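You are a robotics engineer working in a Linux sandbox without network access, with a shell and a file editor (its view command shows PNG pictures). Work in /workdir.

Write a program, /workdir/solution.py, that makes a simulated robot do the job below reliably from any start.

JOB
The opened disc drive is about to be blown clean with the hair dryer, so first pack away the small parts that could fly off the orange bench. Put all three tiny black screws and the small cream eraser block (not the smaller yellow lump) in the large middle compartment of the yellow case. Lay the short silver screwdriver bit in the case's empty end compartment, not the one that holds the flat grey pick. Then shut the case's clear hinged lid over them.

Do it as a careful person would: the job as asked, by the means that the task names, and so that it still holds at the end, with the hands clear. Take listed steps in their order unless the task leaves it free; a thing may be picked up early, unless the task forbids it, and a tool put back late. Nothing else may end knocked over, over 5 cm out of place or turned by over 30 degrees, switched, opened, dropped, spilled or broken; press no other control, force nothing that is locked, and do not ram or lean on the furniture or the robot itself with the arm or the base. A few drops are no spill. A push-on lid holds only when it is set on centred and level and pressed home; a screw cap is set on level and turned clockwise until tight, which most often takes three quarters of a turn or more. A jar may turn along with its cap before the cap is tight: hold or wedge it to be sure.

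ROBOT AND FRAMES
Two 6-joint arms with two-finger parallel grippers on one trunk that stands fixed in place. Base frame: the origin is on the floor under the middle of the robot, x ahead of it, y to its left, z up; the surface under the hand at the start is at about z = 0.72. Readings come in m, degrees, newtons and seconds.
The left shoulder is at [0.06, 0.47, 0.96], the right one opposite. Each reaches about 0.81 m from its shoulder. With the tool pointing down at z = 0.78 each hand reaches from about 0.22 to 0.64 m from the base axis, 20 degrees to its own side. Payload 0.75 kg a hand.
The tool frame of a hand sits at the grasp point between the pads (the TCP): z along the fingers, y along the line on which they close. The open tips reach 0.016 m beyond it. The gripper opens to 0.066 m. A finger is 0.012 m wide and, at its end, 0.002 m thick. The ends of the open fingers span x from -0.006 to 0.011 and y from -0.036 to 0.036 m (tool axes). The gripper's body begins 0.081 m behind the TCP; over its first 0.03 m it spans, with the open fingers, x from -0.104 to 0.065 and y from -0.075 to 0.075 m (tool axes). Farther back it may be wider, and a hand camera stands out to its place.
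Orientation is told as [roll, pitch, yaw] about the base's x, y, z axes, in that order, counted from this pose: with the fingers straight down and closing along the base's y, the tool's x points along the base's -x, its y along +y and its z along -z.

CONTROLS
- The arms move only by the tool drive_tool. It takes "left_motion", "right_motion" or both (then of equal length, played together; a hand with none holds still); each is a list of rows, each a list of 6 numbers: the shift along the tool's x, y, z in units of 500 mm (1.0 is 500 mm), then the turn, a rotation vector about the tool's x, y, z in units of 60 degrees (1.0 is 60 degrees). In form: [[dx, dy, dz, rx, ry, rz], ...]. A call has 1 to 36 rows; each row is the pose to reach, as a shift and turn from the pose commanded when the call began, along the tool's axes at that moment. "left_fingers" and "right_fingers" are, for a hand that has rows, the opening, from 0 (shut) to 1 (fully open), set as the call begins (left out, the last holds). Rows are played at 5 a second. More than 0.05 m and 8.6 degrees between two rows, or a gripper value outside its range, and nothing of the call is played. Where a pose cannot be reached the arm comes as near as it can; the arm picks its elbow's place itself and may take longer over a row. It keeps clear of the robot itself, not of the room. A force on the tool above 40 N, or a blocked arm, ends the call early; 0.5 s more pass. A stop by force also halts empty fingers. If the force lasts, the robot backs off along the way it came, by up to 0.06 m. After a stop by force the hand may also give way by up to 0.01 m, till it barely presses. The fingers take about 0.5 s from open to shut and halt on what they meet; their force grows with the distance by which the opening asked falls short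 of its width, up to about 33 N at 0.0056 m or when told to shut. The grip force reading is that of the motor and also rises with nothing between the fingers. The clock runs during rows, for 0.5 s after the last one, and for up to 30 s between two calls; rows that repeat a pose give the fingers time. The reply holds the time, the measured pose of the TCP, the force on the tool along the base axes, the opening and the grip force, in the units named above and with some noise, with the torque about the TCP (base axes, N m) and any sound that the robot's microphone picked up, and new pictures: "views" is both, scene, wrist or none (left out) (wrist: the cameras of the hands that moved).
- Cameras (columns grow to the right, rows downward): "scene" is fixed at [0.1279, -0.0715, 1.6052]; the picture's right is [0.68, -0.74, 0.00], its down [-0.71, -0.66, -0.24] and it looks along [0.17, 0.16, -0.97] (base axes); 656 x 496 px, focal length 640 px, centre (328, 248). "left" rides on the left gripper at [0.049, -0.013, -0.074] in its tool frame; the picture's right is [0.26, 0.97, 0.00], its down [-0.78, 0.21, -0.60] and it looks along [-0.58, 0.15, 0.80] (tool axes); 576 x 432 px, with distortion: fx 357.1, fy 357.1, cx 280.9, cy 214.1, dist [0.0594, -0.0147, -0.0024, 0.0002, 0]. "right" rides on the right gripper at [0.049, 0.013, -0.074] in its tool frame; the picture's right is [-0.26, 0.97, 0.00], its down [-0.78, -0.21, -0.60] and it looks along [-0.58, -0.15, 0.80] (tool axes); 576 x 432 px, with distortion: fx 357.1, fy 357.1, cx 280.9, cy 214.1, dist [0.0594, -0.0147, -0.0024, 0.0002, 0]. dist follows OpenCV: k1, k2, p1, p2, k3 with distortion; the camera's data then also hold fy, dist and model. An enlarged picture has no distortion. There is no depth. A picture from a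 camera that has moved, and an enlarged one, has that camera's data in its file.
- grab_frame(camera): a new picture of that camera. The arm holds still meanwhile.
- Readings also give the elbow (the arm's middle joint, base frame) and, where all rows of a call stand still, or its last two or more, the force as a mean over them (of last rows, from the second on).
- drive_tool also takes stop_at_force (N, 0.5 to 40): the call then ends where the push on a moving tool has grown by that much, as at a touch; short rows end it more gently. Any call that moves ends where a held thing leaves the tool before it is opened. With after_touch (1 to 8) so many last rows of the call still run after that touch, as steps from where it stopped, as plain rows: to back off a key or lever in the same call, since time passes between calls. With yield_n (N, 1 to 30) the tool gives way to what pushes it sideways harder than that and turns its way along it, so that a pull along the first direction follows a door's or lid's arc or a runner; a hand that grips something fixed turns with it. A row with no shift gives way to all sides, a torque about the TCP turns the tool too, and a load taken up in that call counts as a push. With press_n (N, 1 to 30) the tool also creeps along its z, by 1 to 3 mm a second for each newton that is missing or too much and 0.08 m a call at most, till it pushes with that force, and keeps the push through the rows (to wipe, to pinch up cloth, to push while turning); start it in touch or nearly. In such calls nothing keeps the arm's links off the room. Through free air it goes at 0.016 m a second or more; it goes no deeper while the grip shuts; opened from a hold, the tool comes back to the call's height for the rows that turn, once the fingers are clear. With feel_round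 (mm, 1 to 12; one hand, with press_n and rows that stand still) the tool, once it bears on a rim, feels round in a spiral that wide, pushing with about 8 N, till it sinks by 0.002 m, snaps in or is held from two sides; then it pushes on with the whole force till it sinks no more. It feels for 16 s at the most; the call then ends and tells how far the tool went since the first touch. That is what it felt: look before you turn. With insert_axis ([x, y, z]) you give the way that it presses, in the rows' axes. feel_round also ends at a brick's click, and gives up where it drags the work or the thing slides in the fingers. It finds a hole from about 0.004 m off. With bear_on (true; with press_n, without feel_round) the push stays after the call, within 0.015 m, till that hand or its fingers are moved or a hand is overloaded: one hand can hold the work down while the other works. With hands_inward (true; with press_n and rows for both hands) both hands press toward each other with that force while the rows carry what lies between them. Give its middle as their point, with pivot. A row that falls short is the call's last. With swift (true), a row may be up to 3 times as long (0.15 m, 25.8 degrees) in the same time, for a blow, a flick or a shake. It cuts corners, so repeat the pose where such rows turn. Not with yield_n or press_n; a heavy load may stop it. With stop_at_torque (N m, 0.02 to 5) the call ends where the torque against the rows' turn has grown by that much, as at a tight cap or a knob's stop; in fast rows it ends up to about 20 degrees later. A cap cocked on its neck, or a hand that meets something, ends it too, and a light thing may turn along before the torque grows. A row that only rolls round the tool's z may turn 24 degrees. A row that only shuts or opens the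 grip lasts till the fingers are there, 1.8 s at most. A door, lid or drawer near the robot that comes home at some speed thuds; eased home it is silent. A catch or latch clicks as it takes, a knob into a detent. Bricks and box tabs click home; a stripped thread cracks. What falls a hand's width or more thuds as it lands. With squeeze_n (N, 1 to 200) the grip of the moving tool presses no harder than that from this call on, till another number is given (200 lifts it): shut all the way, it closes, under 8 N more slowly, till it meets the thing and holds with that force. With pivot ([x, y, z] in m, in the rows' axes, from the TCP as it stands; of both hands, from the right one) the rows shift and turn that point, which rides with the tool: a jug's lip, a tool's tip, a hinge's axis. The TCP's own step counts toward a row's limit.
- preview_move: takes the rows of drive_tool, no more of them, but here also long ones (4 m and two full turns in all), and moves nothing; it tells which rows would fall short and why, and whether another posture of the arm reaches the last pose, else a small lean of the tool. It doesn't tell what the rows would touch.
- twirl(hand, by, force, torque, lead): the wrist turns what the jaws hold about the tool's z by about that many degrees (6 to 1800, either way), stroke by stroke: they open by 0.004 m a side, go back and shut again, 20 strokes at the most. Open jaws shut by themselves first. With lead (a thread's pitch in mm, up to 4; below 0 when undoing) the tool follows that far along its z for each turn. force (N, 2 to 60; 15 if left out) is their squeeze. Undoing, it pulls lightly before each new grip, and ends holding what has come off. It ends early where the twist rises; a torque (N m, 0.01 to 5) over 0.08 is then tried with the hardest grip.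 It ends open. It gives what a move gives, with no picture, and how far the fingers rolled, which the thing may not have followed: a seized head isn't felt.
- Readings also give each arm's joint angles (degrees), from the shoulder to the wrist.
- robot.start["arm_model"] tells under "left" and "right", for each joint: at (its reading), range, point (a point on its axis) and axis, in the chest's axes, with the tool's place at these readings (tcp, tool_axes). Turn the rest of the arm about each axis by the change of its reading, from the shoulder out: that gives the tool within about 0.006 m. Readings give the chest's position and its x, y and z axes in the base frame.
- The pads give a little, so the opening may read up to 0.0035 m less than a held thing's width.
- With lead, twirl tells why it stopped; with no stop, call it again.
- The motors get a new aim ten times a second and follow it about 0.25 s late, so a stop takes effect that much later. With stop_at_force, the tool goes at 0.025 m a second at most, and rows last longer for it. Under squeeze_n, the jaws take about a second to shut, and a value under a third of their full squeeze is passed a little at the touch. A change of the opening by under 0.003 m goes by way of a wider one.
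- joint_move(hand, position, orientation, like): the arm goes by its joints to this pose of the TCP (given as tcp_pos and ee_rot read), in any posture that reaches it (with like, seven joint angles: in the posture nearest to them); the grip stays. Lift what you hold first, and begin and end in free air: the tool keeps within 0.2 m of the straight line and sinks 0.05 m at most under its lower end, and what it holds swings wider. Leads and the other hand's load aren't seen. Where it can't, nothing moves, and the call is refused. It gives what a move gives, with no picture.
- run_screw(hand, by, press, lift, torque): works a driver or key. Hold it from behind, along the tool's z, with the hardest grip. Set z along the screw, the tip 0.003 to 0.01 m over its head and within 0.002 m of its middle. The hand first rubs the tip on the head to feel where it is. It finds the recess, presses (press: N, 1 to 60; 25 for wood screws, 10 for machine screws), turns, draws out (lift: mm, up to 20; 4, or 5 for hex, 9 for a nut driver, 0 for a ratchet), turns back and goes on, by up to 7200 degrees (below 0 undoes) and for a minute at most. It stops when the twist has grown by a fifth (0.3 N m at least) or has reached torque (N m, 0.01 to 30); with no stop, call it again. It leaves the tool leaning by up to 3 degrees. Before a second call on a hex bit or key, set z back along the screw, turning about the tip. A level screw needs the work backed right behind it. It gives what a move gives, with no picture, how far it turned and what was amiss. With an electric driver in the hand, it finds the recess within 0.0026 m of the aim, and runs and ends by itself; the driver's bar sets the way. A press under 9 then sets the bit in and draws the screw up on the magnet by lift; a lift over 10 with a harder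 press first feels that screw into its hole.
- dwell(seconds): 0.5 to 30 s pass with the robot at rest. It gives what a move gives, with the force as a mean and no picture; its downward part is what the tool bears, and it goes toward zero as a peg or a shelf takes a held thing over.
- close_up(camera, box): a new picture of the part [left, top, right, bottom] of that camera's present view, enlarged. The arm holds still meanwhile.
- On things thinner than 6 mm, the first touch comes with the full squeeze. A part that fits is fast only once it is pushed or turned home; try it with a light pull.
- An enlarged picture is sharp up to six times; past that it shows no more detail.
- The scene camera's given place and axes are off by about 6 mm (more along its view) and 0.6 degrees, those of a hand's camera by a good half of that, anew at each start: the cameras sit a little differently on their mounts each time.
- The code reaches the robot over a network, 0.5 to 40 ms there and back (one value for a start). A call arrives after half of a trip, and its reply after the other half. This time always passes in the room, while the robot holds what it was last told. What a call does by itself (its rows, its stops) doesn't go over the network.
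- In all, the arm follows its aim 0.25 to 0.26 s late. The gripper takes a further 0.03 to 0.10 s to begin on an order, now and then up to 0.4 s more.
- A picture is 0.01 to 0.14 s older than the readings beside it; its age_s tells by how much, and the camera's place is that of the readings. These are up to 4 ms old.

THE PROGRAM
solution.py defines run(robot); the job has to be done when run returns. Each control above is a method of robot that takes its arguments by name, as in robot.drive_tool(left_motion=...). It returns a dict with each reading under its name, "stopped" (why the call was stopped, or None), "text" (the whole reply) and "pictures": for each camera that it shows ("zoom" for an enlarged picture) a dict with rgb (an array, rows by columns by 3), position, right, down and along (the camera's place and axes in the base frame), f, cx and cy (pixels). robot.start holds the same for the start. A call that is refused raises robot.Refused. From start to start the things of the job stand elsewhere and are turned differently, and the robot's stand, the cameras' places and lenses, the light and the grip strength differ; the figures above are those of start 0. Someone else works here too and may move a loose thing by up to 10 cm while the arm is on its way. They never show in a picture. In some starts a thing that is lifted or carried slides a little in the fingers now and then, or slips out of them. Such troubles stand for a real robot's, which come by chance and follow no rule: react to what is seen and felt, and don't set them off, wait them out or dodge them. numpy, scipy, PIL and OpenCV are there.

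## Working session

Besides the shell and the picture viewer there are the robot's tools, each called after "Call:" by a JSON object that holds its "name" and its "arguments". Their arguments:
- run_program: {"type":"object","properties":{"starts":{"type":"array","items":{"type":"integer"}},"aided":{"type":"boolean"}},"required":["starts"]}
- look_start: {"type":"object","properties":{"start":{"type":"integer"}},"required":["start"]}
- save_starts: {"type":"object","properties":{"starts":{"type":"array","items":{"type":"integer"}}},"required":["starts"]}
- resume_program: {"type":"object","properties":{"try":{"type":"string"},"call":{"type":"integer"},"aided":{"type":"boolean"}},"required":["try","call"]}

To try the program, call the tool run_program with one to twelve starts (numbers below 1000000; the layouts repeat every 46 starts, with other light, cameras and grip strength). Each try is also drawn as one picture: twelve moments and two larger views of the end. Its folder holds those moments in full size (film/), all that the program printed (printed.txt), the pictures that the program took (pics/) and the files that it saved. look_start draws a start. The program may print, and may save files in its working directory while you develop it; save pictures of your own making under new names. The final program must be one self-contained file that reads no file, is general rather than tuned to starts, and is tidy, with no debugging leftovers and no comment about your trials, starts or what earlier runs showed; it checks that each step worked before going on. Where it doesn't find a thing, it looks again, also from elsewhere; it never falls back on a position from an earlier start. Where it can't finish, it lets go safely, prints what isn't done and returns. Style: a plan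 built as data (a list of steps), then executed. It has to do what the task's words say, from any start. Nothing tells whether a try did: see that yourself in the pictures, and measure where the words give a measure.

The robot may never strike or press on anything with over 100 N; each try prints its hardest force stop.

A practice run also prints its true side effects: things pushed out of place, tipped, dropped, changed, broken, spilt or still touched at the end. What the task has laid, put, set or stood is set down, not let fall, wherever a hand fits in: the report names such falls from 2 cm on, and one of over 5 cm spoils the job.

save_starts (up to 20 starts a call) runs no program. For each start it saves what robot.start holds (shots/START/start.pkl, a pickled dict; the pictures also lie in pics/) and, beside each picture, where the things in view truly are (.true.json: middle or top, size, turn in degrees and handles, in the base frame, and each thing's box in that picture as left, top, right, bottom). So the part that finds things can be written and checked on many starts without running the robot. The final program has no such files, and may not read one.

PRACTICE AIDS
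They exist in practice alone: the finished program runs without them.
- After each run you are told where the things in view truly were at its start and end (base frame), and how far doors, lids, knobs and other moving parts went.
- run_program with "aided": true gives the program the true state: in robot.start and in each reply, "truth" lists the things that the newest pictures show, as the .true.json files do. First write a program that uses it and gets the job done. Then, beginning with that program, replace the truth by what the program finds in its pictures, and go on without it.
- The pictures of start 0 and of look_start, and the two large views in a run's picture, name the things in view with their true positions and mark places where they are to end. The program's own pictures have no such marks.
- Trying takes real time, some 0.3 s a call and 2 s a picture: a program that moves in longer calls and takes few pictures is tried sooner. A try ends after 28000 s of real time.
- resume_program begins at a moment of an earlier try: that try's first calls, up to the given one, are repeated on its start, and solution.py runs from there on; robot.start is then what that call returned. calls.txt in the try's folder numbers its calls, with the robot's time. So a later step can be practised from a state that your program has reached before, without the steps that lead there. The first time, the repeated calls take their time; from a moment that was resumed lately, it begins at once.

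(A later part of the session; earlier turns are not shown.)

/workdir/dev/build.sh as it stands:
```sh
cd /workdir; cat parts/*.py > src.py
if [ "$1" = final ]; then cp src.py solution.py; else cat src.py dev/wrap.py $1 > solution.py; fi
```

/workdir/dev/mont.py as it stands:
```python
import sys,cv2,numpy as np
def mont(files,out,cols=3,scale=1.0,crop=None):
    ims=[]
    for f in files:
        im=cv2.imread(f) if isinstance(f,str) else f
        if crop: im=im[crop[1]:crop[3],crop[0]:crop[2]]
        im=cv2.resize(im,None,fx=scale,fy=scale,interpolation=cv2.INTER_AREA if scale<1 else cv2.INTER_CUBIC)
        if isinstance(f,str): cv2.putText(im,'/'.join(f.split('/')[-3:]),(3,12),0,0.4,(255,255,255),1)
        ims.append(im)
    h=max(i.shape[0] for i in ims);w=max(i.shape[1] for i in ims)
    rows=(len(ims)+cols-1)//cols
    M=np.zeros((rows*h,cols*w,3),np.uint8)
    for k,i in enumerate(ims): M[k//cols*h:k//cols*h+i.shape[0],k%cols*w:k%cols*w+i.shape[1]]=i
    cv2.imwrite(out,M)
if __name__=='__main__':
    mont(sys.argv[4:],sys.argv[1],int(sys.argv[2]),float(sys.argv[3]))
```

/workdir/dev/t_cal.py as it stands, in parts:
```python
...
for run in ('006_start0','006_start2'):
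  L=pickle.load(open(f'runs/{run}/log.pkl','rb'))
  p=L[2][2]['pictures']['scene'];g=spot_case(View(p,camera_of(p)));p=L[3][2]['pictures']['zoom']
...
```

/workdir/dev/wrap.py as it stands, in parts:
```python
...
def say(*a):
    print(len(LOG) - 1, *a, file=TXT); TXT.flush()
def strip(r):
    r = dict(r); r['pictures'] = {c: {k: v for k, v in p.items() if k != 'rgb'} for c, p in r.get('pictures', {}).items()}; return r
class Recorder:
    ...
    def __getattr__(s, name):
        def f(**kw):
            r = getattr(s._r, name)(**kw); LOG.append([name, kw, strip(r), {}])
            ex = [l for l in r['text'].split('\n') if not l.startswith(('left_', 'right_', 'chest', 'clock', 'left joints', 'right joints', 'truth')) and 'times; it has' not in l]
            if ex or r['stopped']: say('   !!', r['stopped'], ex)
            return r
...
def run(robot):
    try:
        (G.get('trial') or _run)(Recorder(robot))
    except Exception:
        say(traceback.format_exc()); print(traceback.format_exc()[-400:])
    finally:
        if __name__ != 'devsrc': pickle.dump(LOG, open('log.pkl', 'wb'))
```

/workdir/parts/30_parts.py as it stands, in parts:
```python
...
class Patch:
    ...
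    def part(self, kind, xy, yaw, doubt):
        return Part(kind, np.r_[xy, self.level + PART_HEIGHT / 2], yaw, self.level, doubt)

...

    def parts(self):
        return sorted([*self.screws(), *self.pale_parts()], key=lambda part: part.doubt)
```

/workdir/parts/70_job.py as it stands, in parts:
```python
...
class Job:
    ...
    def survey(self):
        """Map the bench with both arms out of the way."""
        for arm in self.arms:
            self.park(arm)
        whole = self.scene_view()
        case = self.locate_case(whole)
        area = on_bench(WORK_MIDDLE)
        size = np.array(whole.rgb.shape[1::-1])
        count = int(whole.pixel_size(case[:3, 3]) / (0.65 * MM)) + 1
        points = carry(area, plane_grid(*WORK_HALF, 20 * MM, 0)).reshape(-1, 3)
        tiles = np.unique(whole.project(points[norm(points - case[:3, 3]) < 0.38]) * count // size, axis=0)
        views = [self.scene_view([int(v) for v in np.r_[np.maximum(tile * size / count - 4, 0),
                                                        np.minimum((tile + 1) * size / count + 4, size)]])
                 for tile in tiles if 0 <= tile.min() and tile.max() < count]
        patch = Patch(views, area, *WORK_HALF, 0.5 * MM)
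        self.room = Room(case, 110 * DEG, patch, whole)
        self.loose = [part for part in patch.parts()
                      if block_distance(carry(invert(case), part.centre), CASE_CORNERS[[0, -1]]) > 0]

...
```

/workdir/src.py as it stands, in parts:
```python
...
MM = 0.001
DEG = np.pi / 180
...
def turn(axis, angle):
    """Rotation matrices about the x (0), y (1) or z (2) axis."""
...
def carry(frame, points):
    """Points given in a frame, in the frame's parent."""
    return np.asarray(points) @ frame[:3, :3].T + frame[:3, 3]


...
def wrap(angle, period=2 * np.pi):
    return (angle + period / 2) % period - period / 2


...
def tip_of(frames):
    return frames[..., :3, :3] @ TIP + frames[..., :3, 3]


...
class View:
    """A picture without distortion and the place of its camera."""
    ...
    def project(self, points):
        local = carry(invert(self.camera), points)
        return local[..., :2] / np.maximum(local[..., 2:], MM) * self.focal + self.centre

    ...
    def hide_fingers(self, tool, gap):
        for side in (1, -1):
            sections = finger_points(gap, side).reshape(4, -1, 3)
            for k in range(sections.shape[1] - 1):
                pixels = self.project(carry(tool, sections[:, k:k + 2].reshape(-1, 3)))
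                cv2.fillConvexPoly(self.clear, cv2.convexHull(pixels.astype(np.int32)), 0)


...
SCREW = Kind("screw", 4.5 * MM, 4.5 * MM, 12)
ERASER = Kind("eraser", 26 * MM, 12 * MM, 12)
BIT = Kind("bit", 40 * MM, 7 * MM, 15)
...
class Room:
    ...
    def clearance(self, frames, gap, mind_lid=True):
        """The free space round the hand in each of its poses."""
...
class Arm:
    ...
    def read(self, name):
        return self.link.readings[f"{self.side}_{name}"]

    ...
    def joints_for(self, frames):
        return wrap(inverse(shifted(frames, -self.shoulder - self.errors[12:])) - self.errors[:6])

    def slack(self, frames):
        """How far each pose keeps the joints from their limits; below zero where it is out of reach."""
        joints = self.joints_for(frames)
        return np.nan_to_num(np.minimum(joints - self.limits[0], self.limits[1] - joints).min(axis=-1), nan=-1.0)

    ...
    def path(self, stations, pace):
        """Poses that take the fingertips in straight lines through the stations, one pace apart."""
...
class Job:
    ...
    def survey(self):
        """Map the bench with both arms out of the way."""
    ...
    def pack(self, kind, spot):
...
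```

```bash
cd /workdir && cat runs/008_*/dev.txt; cat > dev/x2.py <<'E'
def trial(robot):
    job = Job(robot); job.survey()
    for kind, spot in [(SCREW, (10*MM, 20*MM, 0)), (SCREW, (-2*MM, 19*MM, 0)), (SCREW, (10*MM, -16*MM, 0)), (ERASER, (-12*MM, -19*MM, 0)), (BIT, (-46.8*MM, -1*MM, np.pi/2))]:
        try: job.pack(kind, spot)
        except Trouble as t: say('TROUBLE', t)
    job.survey()
E
bash dev/build.sh dev/x2.py
```

```text
3    !! None ['taken']
12 survey case [379.85 -71.  ] -0.1 lid 110 [('bit', 237, 58, 0.0), ('eraser', 306, 94, 0.01), ('screw', 675, 135, 0.16), ('screw', 274, 7, 0.17), ('screw', 312, 223, 0.19), ('screw', 283, -143, 0.2), ('screw', 574, 325, 0.21), ('screw', 616, -61, 0.22), ('screw', 633, -52, 0.27), ('screw', 582, 324, 0.27), ('screw', 718, 66, 0.3), ('screw', 549, -150, 0.31), ('screw', 613, 294, 0.32), ('screw', 563, -28, 0.32), ('screw', 674, 0, 0.34), ('screw', 559, -15, 0.35), ('screw', 604, -172, 0.36), ('screw', 692, 139, 0.4), ('screw', 716, 134, 0.41), ('screw', 657, -42, 0.42), ('screw', 710, 90, 0.45), ('screw', 719, 101, 0.45), ('screw', 628, 103, 0.45), ('screw', 560, -223, 0.46), ('screw', 670, 106, 0.49), ('screw', 695, -39, 0.53)]
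3    !! None ['taken']
12 survey case [462.68  75.15] 44.8 lid 110 [('bit', 325, 12, 0.02), ('eraser', 301, 183, 0.04), ('screw', 393, 422, 0.06), ('screw', 376, 134, 0.15), ('screw', 486, 12, 0.18), ('screw', 310, 30, 0.2), ('screw', 629, 241, 0.25), ('screw', 652, 141, 0.37), ('screw', 182, 57, 0.37), ('screw', 661, 135, 0.39), ('screw', 639, 154, 0.41), ('screw', 699, 91, 0.49)]
```

```bash
cd /workdir && python3 - <<'E'
import re
p='parts/30_parts.py';s=open(p).read()
s=s.replace('''    def parts(self):''','''    def on_bare_bench(self, part):
        """Whether the orange bench lies nearly all round a part."""
        angles = np.arange(0, 360, 10) * DEG
        ring = np.c_[np.cos(angles) * (part.kind.length / 2 + 7 * MM), np.sin(angles) * (part.kind.width / 2 + 7 * MM)]
        ring = ring @ turn(2, part.yaw)[:2, :2].T + part.centre[:2]
        column, row = ((ring - self.grid[0, 0, :2]) / self.step).T
        return np.mean(ndimage.map_coordinates(self.redness, [row, column], order=0) > 0.13) > 0.7

    def parts(self):''')
open(p,'w').write(s)
p='parts/70_job.py';s=open(p).read()
s=s.replace('''for part in patch.parts()
                      if block''','''for part in patch.parts() if patch.on_bare_bench(part)
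                      and block''')
open(p,'w').write(s)
p='dev/wrap.py';s=open(p).read()
s=s.replace("'truth'))","'truth', 'taken'))")
open(p,'w').write(s)
E
bash dev/build.sh dev/x2.py
```

```text
(no output)
```

Call:
{"name": "run_program", "arguments": {"starts": [0], "aided": true}}

```text
start 0: the program ran to its end; ended at 32 s after 22 calls; force stops 0; side effects: none; picture: runs/009_start0/film.png
truly, at the start (base frame, m): screw case middle well top [0.375, -0.072, 0.723], turned -90.0 degrees; eraser middle [0.305, 0.094, 0.723], turned 152.0 degrees; driver bit middle [0.236, 0.058, 0.723], turned 25.0 degrees; screw case near well top [0.333, -0.072, 0.723], turned -90.0 degrees; clear case lid middle [0.38, -0.126, 0.774], turned to 110.0 degrees (shut 0.0, open 180.0); red meter plug middle [0.551, 0.316, 0.758], turned -102.0 degrees; test lead middle [0.507, 0.325, 0.73]; prying pick middle [0.424, -0.055, 0.724], turned -90.0 degrees; screw case middle [0.38, -0.07, 0.729], turned -90.0 degrees; zero knob middle [0.604, 0.308, 0.755], turned to -0.0 degrees (shut -90.0, open 90.0); hair dryer cord middle [0.493, -0.253, 0.726]; range dial middle [0.587, 0.352, 0.756], turned to -0.0 degrees (shut 0.0, open 330.0); test lead middle [0.607, 0.364, 0.748]; multimeter middle [0.623, 0.343, 0.737], turned -102.0 degrees; laser sled middle [0.685, 0.085, 0.76], slid to 0.0 (shut 0.0, open 0.016); near memory clip middle [0.617, -0.038, 0.748], turned to 0.0 degrees (shut 0.0, open 4.0)
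truly, at the end (base frame, m): screw case middle well top [0.375, -0.072, 0.723], turned -90.0 degrees; laptop screw middle [0.284, -0.143, 0.723], turned -134.0 degrees; eraser middle [0.305, 0.094, 0.723], turned 152.0 degrees; driver bit middle [0.236, 0.058, 0.723], turned 25.0 degrees; screw case near well top [0.333, -0.072, 0.723], turned -90.0 degrees; clear case lid middle [0.38, -0.126, 0.774], turned to 110.0 degrees (shut 0.0, open 180.0); mains tester middle [0.622, -0.211, 0.727], turned 5.0 degrees; near memory clip middle [0.617, -0.038, 0.748], turned to 0.0 degrees (shut 0.0, open 4.0); flat screwdriver middle [0.665, -0.221, 0.729], turned 11.0 degrees; hair dryer cord middle [0.493, -0.253, 0.726]; memory module middle [0.651, -0.03, 0.746], turned -85.0 degrees; prying pick middle [0.424, -0.055, 0.724], turned -90.0 degrees; opened laptop middle [0.646, -0.019, 0.74], turned -85.0 degrees; black laptop lid middle [0.645, -0.019, 0.723], turned to -0.0 degrees (shut 0.0, open 125.0); far memory clip middle [0.686, -0.032, 0.748], turned to 0.0 degrees (shut 0.0, open 4.0); screw case middle [0.38, -0.07, 0.729], turned -90.0 degrees
truly, parts that move: clear case lid turns from 0 (shut) to 180 (open) degrees: 110 at the start, 110 to 110 on the way, 110 at the end; zero knob turns from -90 (shut) to 90 (open) degrees: -0 at the start, -0 to -0 on the way, -0 at the end; range dial turns from 0 (shut) to 330 (open) degrees: -0 at the start, -0 to -0 on the way, -0 at the end; laser sled slides from 0 (shut) to 16 (open) mm: 0 at the start, 0 to 0 on the way, 0 at the end; near memory clip turns from 0 (shut) to 4 (open) degrees: 0 at the start, 0 to 0 on the way, 0 at the end; black laptop lid turns from 0 (shut) to 125 (open) degrees: -0 at the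 start, -0 to -0 on the way, -0 at the end; far memory clip turns from 0 (shut) to 4 (open) degrees: 0 at the start, 0 to 0 on the way, 0 at the end
                          ~^^^^^^^^^
  File "solution.py", line 914, in survey
    self.park(arm)
    ~~~~~~~~~^^^^^
  File "solution.py", line 863, in park
    self.travel(arm, home, FULL_GAP, 20 * MM)
    ~~~~~~~~~~~^^^^^^^^^^^^^^^^^^^^^^^^^^^^^^
  File "solution.py", line 870, in travel
    raise Trouble(f"the {arm.side} hand has no free way")
<run_path>.Trouble: the right hand has no free way
```

```bash
cd /workdir && cat runs/009_*/dev.txt
```

```text
12 survey case [379.82 -70.98] -0.2 lid 110 [('bit', 237, 58, 0.0), ('eraser', 306, 94, 0.01), ('screw', 274, 7, 0.17), ('screw', 312, 223, 0.19), ('screw', 283, -143, 0.19), ('screw', 560, -223, 0.47)]
12 grip screw [274.     6.75] right [345.   5.   0.] 3.1 t 1.4
22 TROUBLE the right hand has no free way
22 grip screw [311.7  223.12] left [195.   5.   0.] 3.7 t 0.7
22 TROUBLE the right hand has no free way
22 grip screw [ 283.25 -142.75] right [330.   5.   0.] 2.7 t 0.9
22 TROUBLE the right hand has no free way
22 grip eraser [306.02  93.8 ] right [90. 10.  0.] 4.8 t 1.1
22 TROUBLE the right hand has no free way
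22 grip bit [236.72  58.31] left [ 0. 20.  0.] 6.8 t 1.0
22 TROUBLE the right hand has no free way
22 Traceback (most recent call last):
  File "solution.py", line 1100, in run
    (G.get('trial') or _run)(Recorder(robot))
    ~~~~~~~~~~~~~~~~~~~~~~~~^^^^^^^^^^^^^^^^^
  File "solution.py", line 1110, in trial
    job.survey()
    ~~~~~~~~~~^^
  File "solution.py", line 1072, in g
    t = time.process_time(); r = f(*a, **k); g.dt = time.process_time() - t
                                 ~^^^^^^^^^
  File "solution.py", line 914, in survey
    self.park(arm)
    ~~~~~~~~~^^^^^
  File "solution.py", line 863, in park
    self.travel(arm, home, FULL_GAP, 20 * MM)
    ~~~~~~~~~~~^^^^^^^^^^^^^^^^^^^^^^^^^^^^^^
  File "solution.py", line 870, in travel
    raise Trouble(f"the {arm.side} hand has no free way")
<run_path>.Trouble: the right hand has no free way
```

```bash
cd /workdir && cat > dev/replay.py <<'E'
"""load(run) -> log with pictures; module(extra) -> program namespace with dev hooks; Replay(run) -> robot feeding logged replies"""
import pickle,glob,cv2,numpy as np,types,sys,os
def rundir(run): return sorted(glob.glob(f'/workdir/runs/{run}'))[0] if not run.startswith('/') else run
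def picture(run,i,c,L):
    p=dict(L[i][2]['pictures'][c]);p['rgb']=cv2.imread(f'{rundir(run)}/pics/{i:03d}_{c}.png')[...,::-1].copy();return p
def load(run): return pickle.load(open(rundir(run)+'/log.pkl','rb'))
def module(*extra,wrap=True):
    src=''.join(open(f).read() for f in sorted(glob.glob('/workdir/parts/*.py')))+(open('/workdir/dev/wrap.py').read() if wrap else '')+''.join(open(e).read() for e in extra)
    fn=f'/tmp/devsrc{os.getpid()}.py';open(fn,'w').write(src);m=types.ModuleType('devsrc');sys.modules['devsrc']=m;exec(compile(src,fn,'exec'),m.__dict__);return m
class End(BaseException): pass
class Replay:
    class Refused(Exception): pass
    def __init__(s,run,until=None):
        s.run=run;s.L=load(run);s.i=0;s.until=until or len(s.L)-1;s.start=s.reply(0)
    def reply(s,i):
        r=dict(s.L[i][2]);r['pictures']={c:picture(s.run,i,c,s.L) for c in r['pictures']};return r
    def __getattr__(s,name):
        def f(**kw):
            s.i+=1
            if s.i>s.until or s.L[s.i][0]!=name: raise End(s.i,name)
            return s.reply(s.i)
        return f
def view(m,run,i,L):
    c=next(iter(L[i][2]['pictures']));x=L[i][3];v=m.View(picture(run,i,c,L),x['camera'])
    if 'tool' in x: v.hide_fingers(x['tool'],x['gap'])
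    return v
E
cat > dev/moves.py <<'E'
import sys;sys.path.insert(0,'/workdir/dev')
from replay import *
np.set_printoptions(precision=2,suppress=True,linewidth=200,sign=' ',floatmode='fixed')
L=load(sys.argv[1]);a=int(sys.argv[2]) if len(sys.argv)>2 else 0;b=int(sys.argv[3]) if len(sys.argv)>3 else len(L)
f=lambda v,n=1:' '.join(f'{x:{n+4}.{n}f}' for x in v)
for i,(n,kw,r,x) in enumerate(L):
    if a<=i<b and 'path' in x: print(i,x['side'][0],x['by'][:4],len(x['path']),'tip',f((x['tip']-[0,0,.72])*1000),'err',f(x['err']),'lag',f(np.degrees(x['aim']-x['q']),2))
E
python3 dev/moves.py 009*; python3 - <<'E'
import sys;sys.path.insert(0,'dev')
from replay import *
m=module();globals().update({k:v for k,v in m.__dict__.items() if k[0]!='_'})
job=Job(Recorder(Replay('009*')));job.survey()
try: job.pack(SCREW,(10*MM,20*MM,0))
except Trouble as t:
    tb=t.__traceback__
    while tb.tb_next: tb=tb.tb_next
    l=tb.tb_frame.f_locals;arm=l['arm'];r=l['routes'][0];print(arm.joints_for(np.array(r))/DEG);fr=arm.path(r,8*MM);print(arm.slack(fr)/DEG,job.room.clearance(fr,0.066)/MM,tip_of(fr)[[0,-1]]/MM)
E
```

```text
1 l move 8 tip 273.4 397.7 245.2 err  -3.6  -2.3   1.2 lag   0.22  -0.16   0.27   0.30  -0.05   0.29
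2 r move 8 tip 276.1 -400.2 242.8 err  -0.9  -0.2  -1.2 lag  -0.19  -0.22  -0.15  -0.64   0.32   0.02
13 r move 25 tip 455.9 -114.2 136.2 err  -2.0   2.6   1.2 lag   0.06   0.59   0.12   0.53  -0.79  -0.51
15 r move 11 tip 331.4  73.3 130.2 err   4.0  -3.5  -4.8 lag   0.20  -0.25   0.78   0.32  -0.35   0.04
17 r move 25 tip 323.8 -69.2 131.1 err   1.6   2.6  -3.9 lag  -0.13  -1.67   1.59   0.44  -0.61  -0.34
19 r move 11 tip 315.2 -131.8 129.9 err  -4.3  -2.7  -5.1 lag  -0.27  -1.68   0.75   0.45  -0.58  -0.32
21 r move 22 tip 524.2 -145.9 126.5 err  -1.3   0.8  -8.5 lag  -0.26  -3.27   5.11  -0.19  -2.82  -0.57
12 survey case [379.82 -70.98] -0.2 lid 110 [('bit', 237, 58, 0.0), ('eraser', 306, 94, 0.01), ('screw', 274, 7, 0.17), ('screw', 312, 223, 0.19), ('screw', 283, -143, 0.19), ('screw', 560, -223, 0.47)]
12 grip screw [274.     6.75] right [345.   5.   0.] 3.1 t 1.6[ WARN:0@4.353] global loadsave.cpp:275 findDecoder imread_('/workdir/runs/009_start0/pics/014_zoom.png'): can't open/read file: check file path/integrity
Traceback (most recent call last):
  File "<stdin>", line 5, in <module>
  File "/tmp/devsrc2320.py", line 1039, in pack
    self.bring_in(grip.arm)
    ~~~~~~~~~~~~~^^^^^^^^^^
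  File "/tmp/devsrc2320.py", line 884, in bring_in
    self.calibrate(arm)
    ~~~~~~~~~~~~~~^^^^^
  File "/tmp/devsrc2320.py", line 1072, in g
    t = time.process_time(); r = f(*a, **k); g.dt = time.process_time() - t
                                 ~^^^^^^^^^
  File "/tmp/devsrc2320.py", line 946, in calibrate
    view, angles = arm.look(square_round(case[:3, 3], 85 * MM))
                   ~~~~~~~~^^^^^^^^^^^^^^^^^^^^^^^^^^^^^^^^^^^^
  File "/tmp/devsrc2320.py", line 1072, in g
    t = time.process_time(); r = f(*a, **k); g.dt = time.process_time() - t
                                 ~^^^^^^^^^
  File "/tmp/devsrc2320.py", line 586, in look
    picture = self.link.picture(self.side, zoom_box(whole, points))
  File "/tmp/devsrc2320.py", line 533, in picture
    return self.call("close_up", camera=camera, box=box)["pictures"]["zoom"]
           ~~~~~~~~~^^^^^^^^^^^^^^^^^^^^^^^^^^^^^^^^^^^^
  File "/tmp/devsrc2320.py", line 523, in call
    reply = getattr(self.robot, control)(**arguments)
  File "/tmp/devsrc2320.py", line 1063, in f
    r = getattr(s._r, name)(**kw); LOG.append([name, kw, strip(r), {}])
  File "/workdir/dev/replay.py", line 21, in f
    return s.reply(s.i)
           ~~~~~~~^^^^^
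  File "/workdir/dev/replay.py", line 16, in reply
    r=dict(s.L[i][2]);r['pictures']={c:picture(s.run,i,c,s.L) for c in r['pictures']};return r
                                       ~~~~~~~^^^^^^^^^^^^^^^
  File "/workdir/dev/replay.py", line 5, in picture
    p=dict(L[i][2]['pictures'][c]);p['rgb']=cv2.imread(f'{rundir(run)}/pics/{i:03d}_{c}.png')[...,::-1].copy();return p
                                            ~~~~~~~~~~~~~~~~~~~~~~~~~~~~~~~~~~~~~~~~~~~~~~~~~^^^^^^^^^^
TypeError: 'NoneType' object is not subscriptable
```

```bash
cd /workdir && ls runs/009_start0 runs/009_start0/pics | tr '\n' ' '; cat runs/009_start0/calls.txt | cut -c1-150 | tail -12; wc -l parts/*; head -c 600 runs/009_start0/pics/*zoom.json | head -30
```

```text
runs/009_start0: calls.txt dev.txt film film.png log.pkl pics printed.txt solution.py  runs/009_start0/pics: 000_left.json 000_left.png 000_right.json 000_right.png 000_scene.json 000_scene.png 003_scene.json 003_scene.png 004_zoom.json 004_zoom.png 005_zoom.json 005_zoom.png 006_zoom.json 006_zoom.png 007_zoom.json 007_zoom.png 008_zoom.json 008_zoom.png 009_zoom.json 009_zoom.png 010_zoom.json 010_zoom.png 011_zoom.json 011_zoom.png 012_zoom.json 012_zoom.png 015_zoom.json 015_zoom.png 017_zoom.json 017_zoom.png 020_zoom.json 020_zoom.png 022_zoom.json 022_zoom.png 025_zoom.json 025_zoom.png 11 5.0 s close_up
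12 5.0 s close_up
13 13.4 s drive_tool
14 13.4 s close_up
15 17.6 s drive_tool
16 17.6 s close_up
17 23.5 s drive_tool
18 23.5 s close_up
19 26.6 s drive_tool
20 26.6 s close_up
21 31.9 s drive_tool
22 31.9 s close_up
  195 parts/10_base.py
  117 parts/20_case.py
   82 parts/30_parts.py
   72 parts/40_room.py
  205 parts/50_arm.py
  167 parts/60_grips.py
  208 parts/70_job.py
 1046 total
==> runs/009_start0/pics/004_zoom.json <==
{"position": [0.1279, -0.0715, 1.6052], "right": [0.6776, -0.7354, 0.0], "down": [-0.7144, -0.6582, -0.2377], "along": [0.1748, 0.1611, -0.9713], "f": 1900.8, "cx": -31.4, "cy": 181.2, "age_s": 0.094}
==> runs/009_start0/pics/005_zoom.json <==
{"position": [0.1279, -0.0715, 1.6052], "right": [0.6776, -0.7354, 0.0], "down": [-0.7144, -0.6582, -0.2377], "along": [0.1748, 0.1611, -0.9713], "f": 1878.3, "cx": 962.7, "cy": 727.9, "age_s": 0.1}
==> runs/009_start0/pics/006_zoom.json <==
{"position": [0.1279, -0.0715, 1.6052], "right": [0.6776, -0.7354, 0.0], "down": [-0.7144, -0.6582, -0.2377], "along": [0.1748, 0.1611, -0.9713], "f": 1834.9, "cx": 940.4, "cy": 249.4, "age_s": 0.12}
==> runs/009_start0/pics/007_zoom.json <==
{"position": [0.1279, -0.0715, 1.6052], "right": [0.6776, -0.7354, 0.0], "down": [-0.7144, -0.6582, -0.2377], "along": [0.1748, 0.1611, -0.9713], "f": 1849.5, "cx": 329.4, "cy": 716.7, "age_s": 0.074}
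==> runs/009_start0/pics/008_zoom.json <==
{"position": [0.1279, -0.0715, 1.6052], "right": [0.6776, -0.7354, 0.0], "down": [-0.7144, -0.6582, -0.2377], "along": [0.1748, 0.1611, -0.9713], "f": 1834.9, "cx": 329.4, "cy": 249.4, "age_s": 0.094}
==> runs/009_start0/pics/009_zoom.json <==
{"position": [0.1279, -0.0715, 1.6052], "right": [0.6776, -0.7354, 0.0], "down": [-0.7144, -0.6582, -0.2377], "along": [0.1748, 0.1611, -0.9713], "f": 1849.5, "cx": 329.4, "cy": -220.7, "age_s": 0.104}
==> runs/009_start0/pics/010_zoom.json <==
{"position": [0.1279, -0.0715, 1.6052], "right": [0.6776, -0.7354, 0.0], "down": [-0.7144, -0.6582, -0.2377], "along": [0.1748, 0.1611, -0.9713], "f": 1878.3, "cx": -306.7, "cy": 727.9, "age_s": 0.057}
==> runs/009_start0/pics/011_zoom.json <==
{"position": [0.1279, -0.0715, 1.6052], "right": [0.6776, -0.7354, 0.0], "down": [-0.7144, -0.6582, -0.2377], "along": [0.1748, 0.1611, -0.9713], "f": 1834.9, "cx": -284.4, "cy": 249.4, "age_s": 0.067}
==> runs/009_start0/pics/012_zoom.json <==
{"position": [0.1279, -0.0715, 1.6052], "right": [0.6776, -0.7354, 0.0], "down": [-0.7144, -0.6582, -0.2377], "along": [0.1748, 0.1611, -0.9713], "f": 1867.3, "cx": -301.0, "cy": -227.6, "age_s": 0.097}
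==> runs/009_start0/pics/015_zoom.json <==
{"position": [0.4835, -0.1544, 0.9456], "right": [0.224, -0.87, -0.4393], "down": [-0.8837, -0.3714, 0.2848], "along": [-0.4109, 0.3244, -0.852], "f": 536.6, "cx": 231.8, "cy": 230.2, "age_s": 0.045}
==> runs/009_start0/pics/017_zoom.json <==
{"position": [0.305, 0.1203, 0.9249], "right": [0.9342, -0.1163, 0.3373], "down": [-0.3094, -0.7348, 0.6036], "along": [0.1776, -0.6683, -0.7224], "f": 762.6, "cx": 325.3, "cy": 249.8, "age_s": 0.035}
==> runs/009_start0/pics/020_zoom.json <==
{"position": [0.3021, -0.0506, 0.9492], "right": [-0.5907, 0.7296, -0.3447], "down": [0.7271, 0.6665, 0.1646], "along": [0.3497, -0.1534, -0.9242], "f": 441.9, "cx": 262.9, "cy": 243.7, "age_s": 0.043}
==> runs/009_start0/pics/022_zoom.json <==
{"position": [0.3032, -0.1625, 0.9499], "right": [-0.1144, 0.9617, 0.2492], "down": [0.958, 0.0404, 0.2839], "along": [0.263, 0.2712, -0.9259], "f": 589.0, "cx": 283.1, "cy": 246.9, "age_s": 0.029}
==> runs/009_start0/pics/025_zoom.json <==
{"position": [0.58, -0.1856, 0.9245], "right": [-0.5937, -0.7968, 0.1128], "down": [-0.4839, 0.4655, 0.741], "along": [-0.6429, 0.3853, -0.6619], "f": 749.6, "cx": 313.3, "cy": 275.2, "age_s": 0.031}
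```

```bash
cd /workdir && python3 - <<'E'
p='dev/replay.py';s=open(p).read()
s=s.replace("""p['rgb']=cv2.imread(f'{rundir(run)}/pics/{i:03d}_{c}.png')[...,::-1].copy();return p""","""p['rgb']=cv2.imread(picfile(run,i,c,L))[...,::-1].copy();return p
def picfile(run,i,c,L): return sorted(glob.glob(f'{rundir(run)}/pics/*_{c}.png'),key=lambda f:int(os.path.basename(f).split('_')[0]))[sum(c in e[2]['pictures'] for e in L[:i])]""")
open(p,'w').write(s)
import sys;sys.path.insert(0,'dev')
from replay import *
m=module();globals().update({k:v for k,v in m.__dict__.items() if k[0]!='_'})
job=Job(Recorder(Replay('009*')));job.survey()
try: job.pack(SCREW,(10*MM,20*MM,0))
except Trouble as t:
    tb=t.__traceback__
    while tb.tb_next: tb=tb.tb_next
    l=tb.tb_frame.f_locals;arm=l['arm'];r=l['routes'][0];print(arm.joints_for(np.array(r))/DEG);fr=arm.path(r,8*MM);print(arm.slack(fr)/DEG,tip_of(fr)[[0,-1]]/MM)
L=load('009*')
for i in (15,17,19,21):
    x=L[i][3];print(x['q']/DEG,x['aim']/DEG,L[i][2]['right_joint angles']);print(x['path'][-3:]/DEG)
E
```

```text
12 survey case [379.82 -70.98] -0.2 lid 110 [('bit', 237, 58, 0.0), ('eraser', 306, 94, 0.01), ('screw', 274, 7, 0.17), ('screw', 312, 223, 0.19), ('screw', 283, -143, 0.19), ('screw', 560, -223, 0.47)]
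12 grip screw [274.     6.75] right [345.   5.   0.] 3.1 t 1.2
[[  31.42     nan     nan     nan     nan     nan]
 [  60.1    29.8    91.15  -30.31   40.32 -155.05]
 [  60.1    29.8    91.15  -30.31   40.32 -155.05]]
[-57.3  -57.3  -57.3  -57.3  -57.3  -57.3  -57.3  -57.3  -57.3  -57.3  -57.3  -57.3  -57.3  -57.3  -57.3  -57.3  -57.3  -57.3  -57.3  -57.3  -57.3  -57.3  -57.3  -57.3  -57.3   15.95  15.95] [[   nan    nan    nan]
 [380.57 -24.05 855.  ]]
[ 70.44  58.79  34.55 -20.    85.83 154.58] [ 70.63  58.54  35.33 -19.68  85.48 154.62] [70.4, 59.0, 0.0, 34.2, -20.0, 85.9, 154.5]
[[ 63.98  47.22  53.85 -10.09  73.2  157.34]
 [ 67.35  51.81  45.87 -14.6   78.63 156.32]
 [ 70.58  57.86  35.21 -19.04  85.13 154.59]]
[ 59.29  60.82  32.83  -8.68 118.15   8.39] [ 59.16  59.15  34.42  -8.23 117.53   8.05] [59.3, 60.9, 0.0, 32.8, -8.7, 118.1, 8.4]
[[ 60.39  59.96  33.22  -9.66 116.27  19.71]
 [ 59.87  59.8   33.87  -9.21 117.09  13.86]
 [ 59.35  59.62  34.57  -8.76 117.88   8.01]]
[41.23 26.43 94.09 24.   70.17  6.76] [40.96 24.75 94.83 24.45 69.59  6.44] [41.2, 26.6, 0.0, 94.1, 24.0, 70.1, 6.6]
[[44.3  31.35 83.9  18.07 78.64  6.98]
 [42.64 28.77 88.6  21.04 74.53  6.91]
 [41.09 26.23 93.24 24.   70.38  6.95]]
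[  31.42   67.47   15.11    8.75  107.55 -124.16] [  31.16   64.2    20.21    8.56  104.73 -124.73] [31.4, 67.4, 0.0, 15.3, 8.7, 107.3, -124.2]
[[  32.08   55.46   37.29    9.54   96.7  -113.57]
 [  31.75   58.86   30.56    8.86   99.92 -119.11]
 [  31.44   64.44   19.43    8.25  105.34 -124.39]]
```

```bash
cd /workdir && cat > dev/sub.py <<'E'
def sub(p,a,b,n=1):
    p='/workdir/'+(p if '/' in p else __import__('glob').glob(f'/workdir/parts/{p}*')[0][9:]);s=open(p).read()
    assert s.count(a)>=1,(p,a)
    assert n==0 or s.count(a)==n,(p,a,s.count(a))
    open(p,'w').write(s.replace(a,b))
E
python3 - <<'E'
import sys;sys.path.insert(0,'dev')
from sub import sub
sub('50','self.limits[0, 4] = 15 * DEG','self.limits[0, [2, 4]] = 25 * DEG, 15 * DEG')
sub('60','(arm.slack(frames) > 5 * DEG)','(arm.slack(frames) > 14 * DEG)')
sub('60','''        if arm.slack(np.array(route)).min() < -DEG:''','''        if arm.slack(np.array(route)).min() < -2 * DEG:''')
sub('60','''        if arm.slack(frames).min() < -DEG:''','''        if arm.slack(frames).min() < -3 * DEG:''')
E
bash dev/build.sh dev/x2.py
```

```text
(no output)
```

Call:
{"name": "run_program", "arguments": {"starts": [0], "aided": true}}

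```text
start 0: the program ran to its end; ended at 274 s after 197 calls; force stops 0; side effects: screw was dropped, not set down; driver bit was dropped, not set down; picture: runs/010_start0/film.png
truly, at the start (base frame, m): screw case middle well top [0.375, -0.072, 0.723], turned -90.0 degrees; eraser middle [0.305, 0.094, 0.723], turned 152.0 degrees; driver bit middle [0.236, 0.058, 0.723], turned 25.0 degrees; screw case near well top [0.333, -0.072, 0.723], turned -90.0 degrees; clear case lid middle [0.38, -0.126, 0.774], turned to 110.0 degrees (shut 0.0, open 180.0); red meter plug middle [0.551, 0.316, 0.758], turned -102.0 degrees; test lead middle [0.507, 0.325, 0.73]; prying pick middle [0.424, -0.055, 0.724], turned -90.0 degrees; screw case middle [0.38, -0.07, 0.729], turned -90.0 degrees; zero knob middle [0.604, 0.308, 0.755], turned to -0.0 degrees (shut -90.0, open 90.0); hair dryer cord middle [0.493, -0.253, 0.726]; range dial middle [0.587, 0.352, 0.756], turned to -0.0 degrees (shut 0.0, open 330.0); test lead middle [0.607, 0.364, 0.748]; multimeter middle [0.623, 0.343, 0.737], turned -102.0 degrees; laser sled middle [0.685, 0.085, 0.76], slid to 0.0 (shut 0.0, open 0.016); near memory clip middle [0.617, -0.038, 0.748], turned to 0.0 degrees (shut 0.0, open 4.0)
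truly, at the end (base frame, m): screw case middle well top [0.376, -0.07, 0.723], turned -90.0 degrees; eraser middle [0.366, -0.089, 0.726], turned 0.0 degrees; driver bit middle [0.331, -0.086, 0.733], turned -91.0 degrees; screw case near well top [0.335, -0.07, 0.723], turned -90.0 degrees; clear case lid middle [0.382, -0.124, 0.774], turned to 110.1 degrees (shut 0.0, open 180.0); network plug middle [0.503, 0.356, 0.724], turned -137.0 degrees; test lead middle [0.507, 0.325, 0.73]; red meter plug middle [0.551, 0.316, 0.758], turned -102.0 degrees; hair dryer cord middle [0.493, -0.253, 0.726]; phone plug middle [0.52, 0.517, 0.726], turned 98.0 degrees; white network cable middle [0.548, 0.482, 0.736]; white usb lead middle [0.551, 0.479, 0.734]; range dial middle [0.587, 0.352, 0.756], turned to -0.0 degrees (shut 0.0, open 330.0); charger cable middle [0.551, 0.529, 0.726]; rosin lump middle [0.592, -0.443, 0.744], turned -90.0 degrees; test lead middle [0.607, 0.364, 0.748]
truly, parts that move: clear case lid turns from 0 (shut) to 180 (open) degrees: 110 at the start, 110 to 110.1 on the way, 110.1 at the end; zero knob turns from -90 (shut) to 90 (open) degrees: -0 at the start, -0 to -0 on the way, -0 at the end; range dial turns from 0 (shut) to 330 (open) degrees: -0 at the start, -0 to -0 on the way, -0 at the end; laser sled slides from 0 (shut) to 16 (open) mm: 0 at the start, 0 to 0 on the way, 0 at the end; near memory clip turns from 0 (shut) to 4 (open) degrees: 0 at the start, 0 to 0 on the way, 0 at the end; black laptop lid turns from 0 (shut) to 125 (open) degrees: -0 at the start, -0 to -0 on the way, -0 at the end; far memory clip turns from 0 (shut) to 4 (open) degrees: 0 at the start, 0 to 0 on the way, 0 at the end; drive spindle turns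 from 0 (shut) to 360 (open) degrees: -0 at the start, -0 to -0 on the way, -0 at the end
```

```bash
cd /workdir && cat runs/010_*/dev.txt
```

```text
12 survey case [379.87 -71.  ] -0.1 lid 110 [('bit', 237, 58, 0.0), ('eraser', 306, 94, 0.01), ('screw', 274, 7, 0.17), ('screw', 312, 223, 0.19), ('screw', 283, -143, 0.19), ('screw', 560, -223, 0.47)]
12 grip screw [274.   7.] right [285.   5.   0.] 3.1 t 1.9
24 cal right [ 1.11 -0.08  0.09 -0.9  -2.65 -6.8 ] [-1.73  0.72  5.78] [-0.09  0.15  0.06] [-2.73 -4.19  1.54]
24     [(56, 0.27), (60, 0.62), (62, 0.36), (62, 0.33), (57, 0.24), (62, 0.19)]
24 grip screw [274.   7.] right [345.   5.   0.] 3.1 t 1.8
27   seen screw [-2.3 -1.6] 0.0
39   touch [0.92 0.03 1.89]
44   holds True gap 0.0032 14.7
47   holds True gap 0.0032 14.5
48   case off [-1.51 -5.33 -0.21] -0.1
62 grip screw [311.73 223.21] left [195.   5.   0.] 3.7 t 1.0
76 cal left [-1.81  0.38 -0.59  4.77  0.2   0.23] [-2.18  5.71 -1.59] [-0.15 -0.09 -0.03] [-0.23 -3.04 -1.2 ]
76     [(62, 0.25), (62, 0.37), (62, 0.32), (60, 0.11), (62, 0.2), (57, 0.22)]
76 grip screw [311.73 223.21] left [345.   5.   0.] 3.5 t 1.0
80   seen screw [ 0.4 -0.3] 21.8
89   touch [ 0.76 -0.78 -0.22]
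93   holds True gap 0.001 32.8
100   holds True gap 0.001 33.2
101 TROUBLE the case is not where it was seen
101 grip screw [ 283.25 -142.75] right [315.   0.   0.] 2.7 t 1.1
103    !! None ['heard: thud']
107   seen screw [ 1.75 -1.45] -90.0
114   touch [1.32 2.87 2.26]
118   holds True gap 0.0016 13.7
122   holds True gap 0.0013 12.5
123 TROUBLE the case is not where it was seen
123 grip eraser [306.04  93.86] right [90. 15.  0.] 4.7 t 1.2
125    !! None ['heard: thud']
128   seen eraser [-3.18 -2.87] 0.5
140   touch [1.03 1.55 2.06]
145   holds True gap 0.0253 9.6
148   holds True gap 0.0253 9.5
149   case off [-0.73  0.32 -0.3 ] -0.1
159 grip bit [236.71  58.33] left [ 0. 15.  5.] 6.7 t 1.3
164   seen bit [ 0.35 -0.4 ] 0.4
176   touch [ 0.16 -0.51 -0.23]
181   holds True gap 0.0058 17.2
184   holds True gap 0.0058 17.3
185 TROUBLE the case is not where it was seen
187    !! None ['heard: thud']
197 survey case [381.16 -68.86] 0.2 lid 110 [('screw', 559, -215, 0.31), ('screw', 560, -223, 0.48)]
```

```bash
cd /workdir && cat > dev/show.py <<'E'
"""show.py run cols scale  idx|by ... : montage of the program's pictures with projected fingertips and case rim"""
import sys;sys.path.insert(0,'/workdir/dev')
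from replay import *
from mont import mont
m=module()
def draw(run,i,L,marks=True):
    v=view(m,run,i,L);x=L[i][3];im=np.ascontiguousarray(v.rgb[...,::-1].astype(np.uint8))
    def dots(P,c):
        for u in v.project(P):
            if np.abs(u).max()<5000: cv2.circle(im,tuple(int(round(a)) for a in u),2,c,-1)
    if marks and 'tool' in x:
        dots(m.carry(x['tool'],[[.008,s*x['gap']/2,.0163] for s in (1,-1)]),(0,255,0))
        if x.get('case') is not None: dots(m.carry(x['case'],m.RIM_MIDDLES),(255,0,0))
    if marks and 'centre' in x: dots([x['centre']+np.array([np.cos(x['yaw']),np.sin(x['yaw']),0])*d for d in ((0,) if x['kind']=='screw' else (-.02,0,.02))],(255,255,0))
    cv2.putText(im,f"{os.path.basename(rundir(run))[4:]} {i} {x.get('by')}",(4,22),0,0.75,(255,255,255),2);return im
if __name__=='__main__':
    ims=[]
    for run in sorted(glob.glob('/workdir/runs/'+sys.argv[1])):
        L=load(run)
        for a in sys.argv[4:]:
            ims+=[draw(run,i,L,not os.environ.get('RAW')) for i in ([int(a)] if a.isdigit() else [i for i,e in enumerate(L) if e[3].get('by')==a and 'camera' in e[3]])]
    mont(ims,'/workdir/view/a.png',int(sys.argv[2]),float(sys.argv[3]));print(len(ims))
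E
python3 dev/show.py 010* 5 0.6 find_again pick 44 93 118 145 181 sight_case; python3 dev/moves.py 010* 25 62
```

```text
20
25 r move 24 tip 273.7   7.9 134.0 err  -0.9  -1.4  -1.0 lag   0.11   0.49  -0.53   0.60   0.39   0.01
26 r move 6 tip 275.2   9.5  30.9 err   0.6   0.2   0.5 lag  -0.16   0.59   0.09   0.58  -0.00  -0.11
28 r move 3 tip 272.1   6.4  11.1 err   0.3   0.4   0.7 lag   0.10   0.70   0.00   0.65   0.14  -0.37
29 r move 2 tip 270.5   3.5   2.5 err  -1.1  -1.7  -1.0 lag   0.06   0.31   0.52   0.63  -0.82  -0.64
30 r edge 1 tip 273.2   8.2   5.0 err   1.6   3.0   1.5 lag  -0.10   0.25  -0.03   0.51  -0.66  -0.48
31 r edge 1 tip 272.2   5.8   2.4 err   0.6   0.6  -1.1 lag  -0.06  -1.62   0.56   0.42  -0.37  -0.41
32 r edge 1 tip 272.2   5.7   2.4 err   0.6   0.6  -1.1 lag  -0.05  -1.78   0.67   0.41  -0.17  -0.41
33 r edge 1 tip 271.8   4.7   2.5 err   0.2  -0.5  -1.0 lag   0.14  -1.87   0.64   0.42  -0.11  -0.40
34 r edge 1 tip 271.6   4.4   2.6 err  -0.0  -0.8  -0.9 lag   0.16  -1.91   0.48   0.44  -0.04  -0.23
35 r edge 1 tip 272.1   4.8   4.0 err   0.5  -0.4   0.5 lag   0.18  -1.93   0.12   0.56  -0.30  -0.18
36 r edge 1 tip 272.3   6.0   3.9 err   0.7   0.8   1.4 lag   0.23   0.50  -0.05   0.53  -0.01  -0.29
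37 r edge 1 tip 272.6   5.2   2.4 err   0.9   0.1   1.4 lag   0.22   0.40   0.14   0.66  -0.09  -0.23
38 r edge 1 tip 272.6   5.2   2.4 err   0.9   0.1   2.9 lag   0.27   0.67  -0.09   0.66  -0.09  -0.23
42 r move 4 tip 271.3   5.7  29.5 err  -1.0  -2.1  -2.5 lag   0.17  -2.23   0.13   0.63   0.03   0.22
43 r edge 1 tip 271.7   8.2  33.0 err  -0.7   0.4   1.0 lag   0.15  -2.36   0.58   0.49  -0.53   0.04
45 r move 7 tip 386.3 -52.1  30.7 err  -3.6  -0.8  -1.3 lag  -0.23   0.39   0.03   0.17   0.01  -0.38
46 r edge 1 tip 389.9 -51.5  32.9 err  -0.0  -0.2   0.9 lag  -0.28   0.28   0.40   0.32  -0.51  -0.19
49 r move 3 tip 391.7 -54.3  25.6 err   3.3   2.3   3.6 lag  -0.17  -2.25   1.19   0.22  -0.80  -0.15
50 r edge 1 tip 388.6 -57.8  21.6 err   0.1  -1.2  -0.4 lag   0.23   0.44   0.77   0.27  -0.53  -0.08
51 r edge 1 tip 388.0 -57.2  19.6 err  -0.4  -0.5  -2.4 lag   0.23   0.04   0.69   0.28  -0.77  -0.08
52 r edge 1 tip 388.7 -55.6  22.3 err   0.2   1.0   0.3 lag   0.21  -2.16   0.66   0.21  -0.43  -0.05
53 r edge 1 tip 388.3 -56.8  23.8 err  -0.2  -0.1   1.8 lag  -0.18  -1.81   0.34   0.22  -0.33  -0.02
54 r edge 1 tip 387.5 -58.5  21.4 err  -1.0  -1.9  -0.6 lag  -0.19   0.27   0.07   0.38  -0.13  -0.11
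55 r edge 1 tip 388.1 -55.5  23.8 err  -0.3   1.1   1.8 lag   0.14   0.44   0.12   0.34  -0.20  -0.19
56 r move 5 tip 389.0 -54.7   5.3 err   0.5   2.0  -0.5 lag  -0.17   0.33   0.27   0.36  -0.41  -0.35
57 r edge 1 tip 390.0 -55.3   5.3 err   1.6   1.3  -0.5 lag  -0.07  -2.09   0.83   0.23  -0.36  -0.22
58 r edge 1 tip 388.7 -56.8   5.3 err   0.2  -0.2  -0.5 lag   0.17  -2.24   1.03   0.24  -0.54   0.14
61 r move 6 tip 387.8 -56.8  32.6 err  -0.6  -0.2   0.6 lag   0.12  -2.19   0.29   0.24  -0.20  -0.12
```

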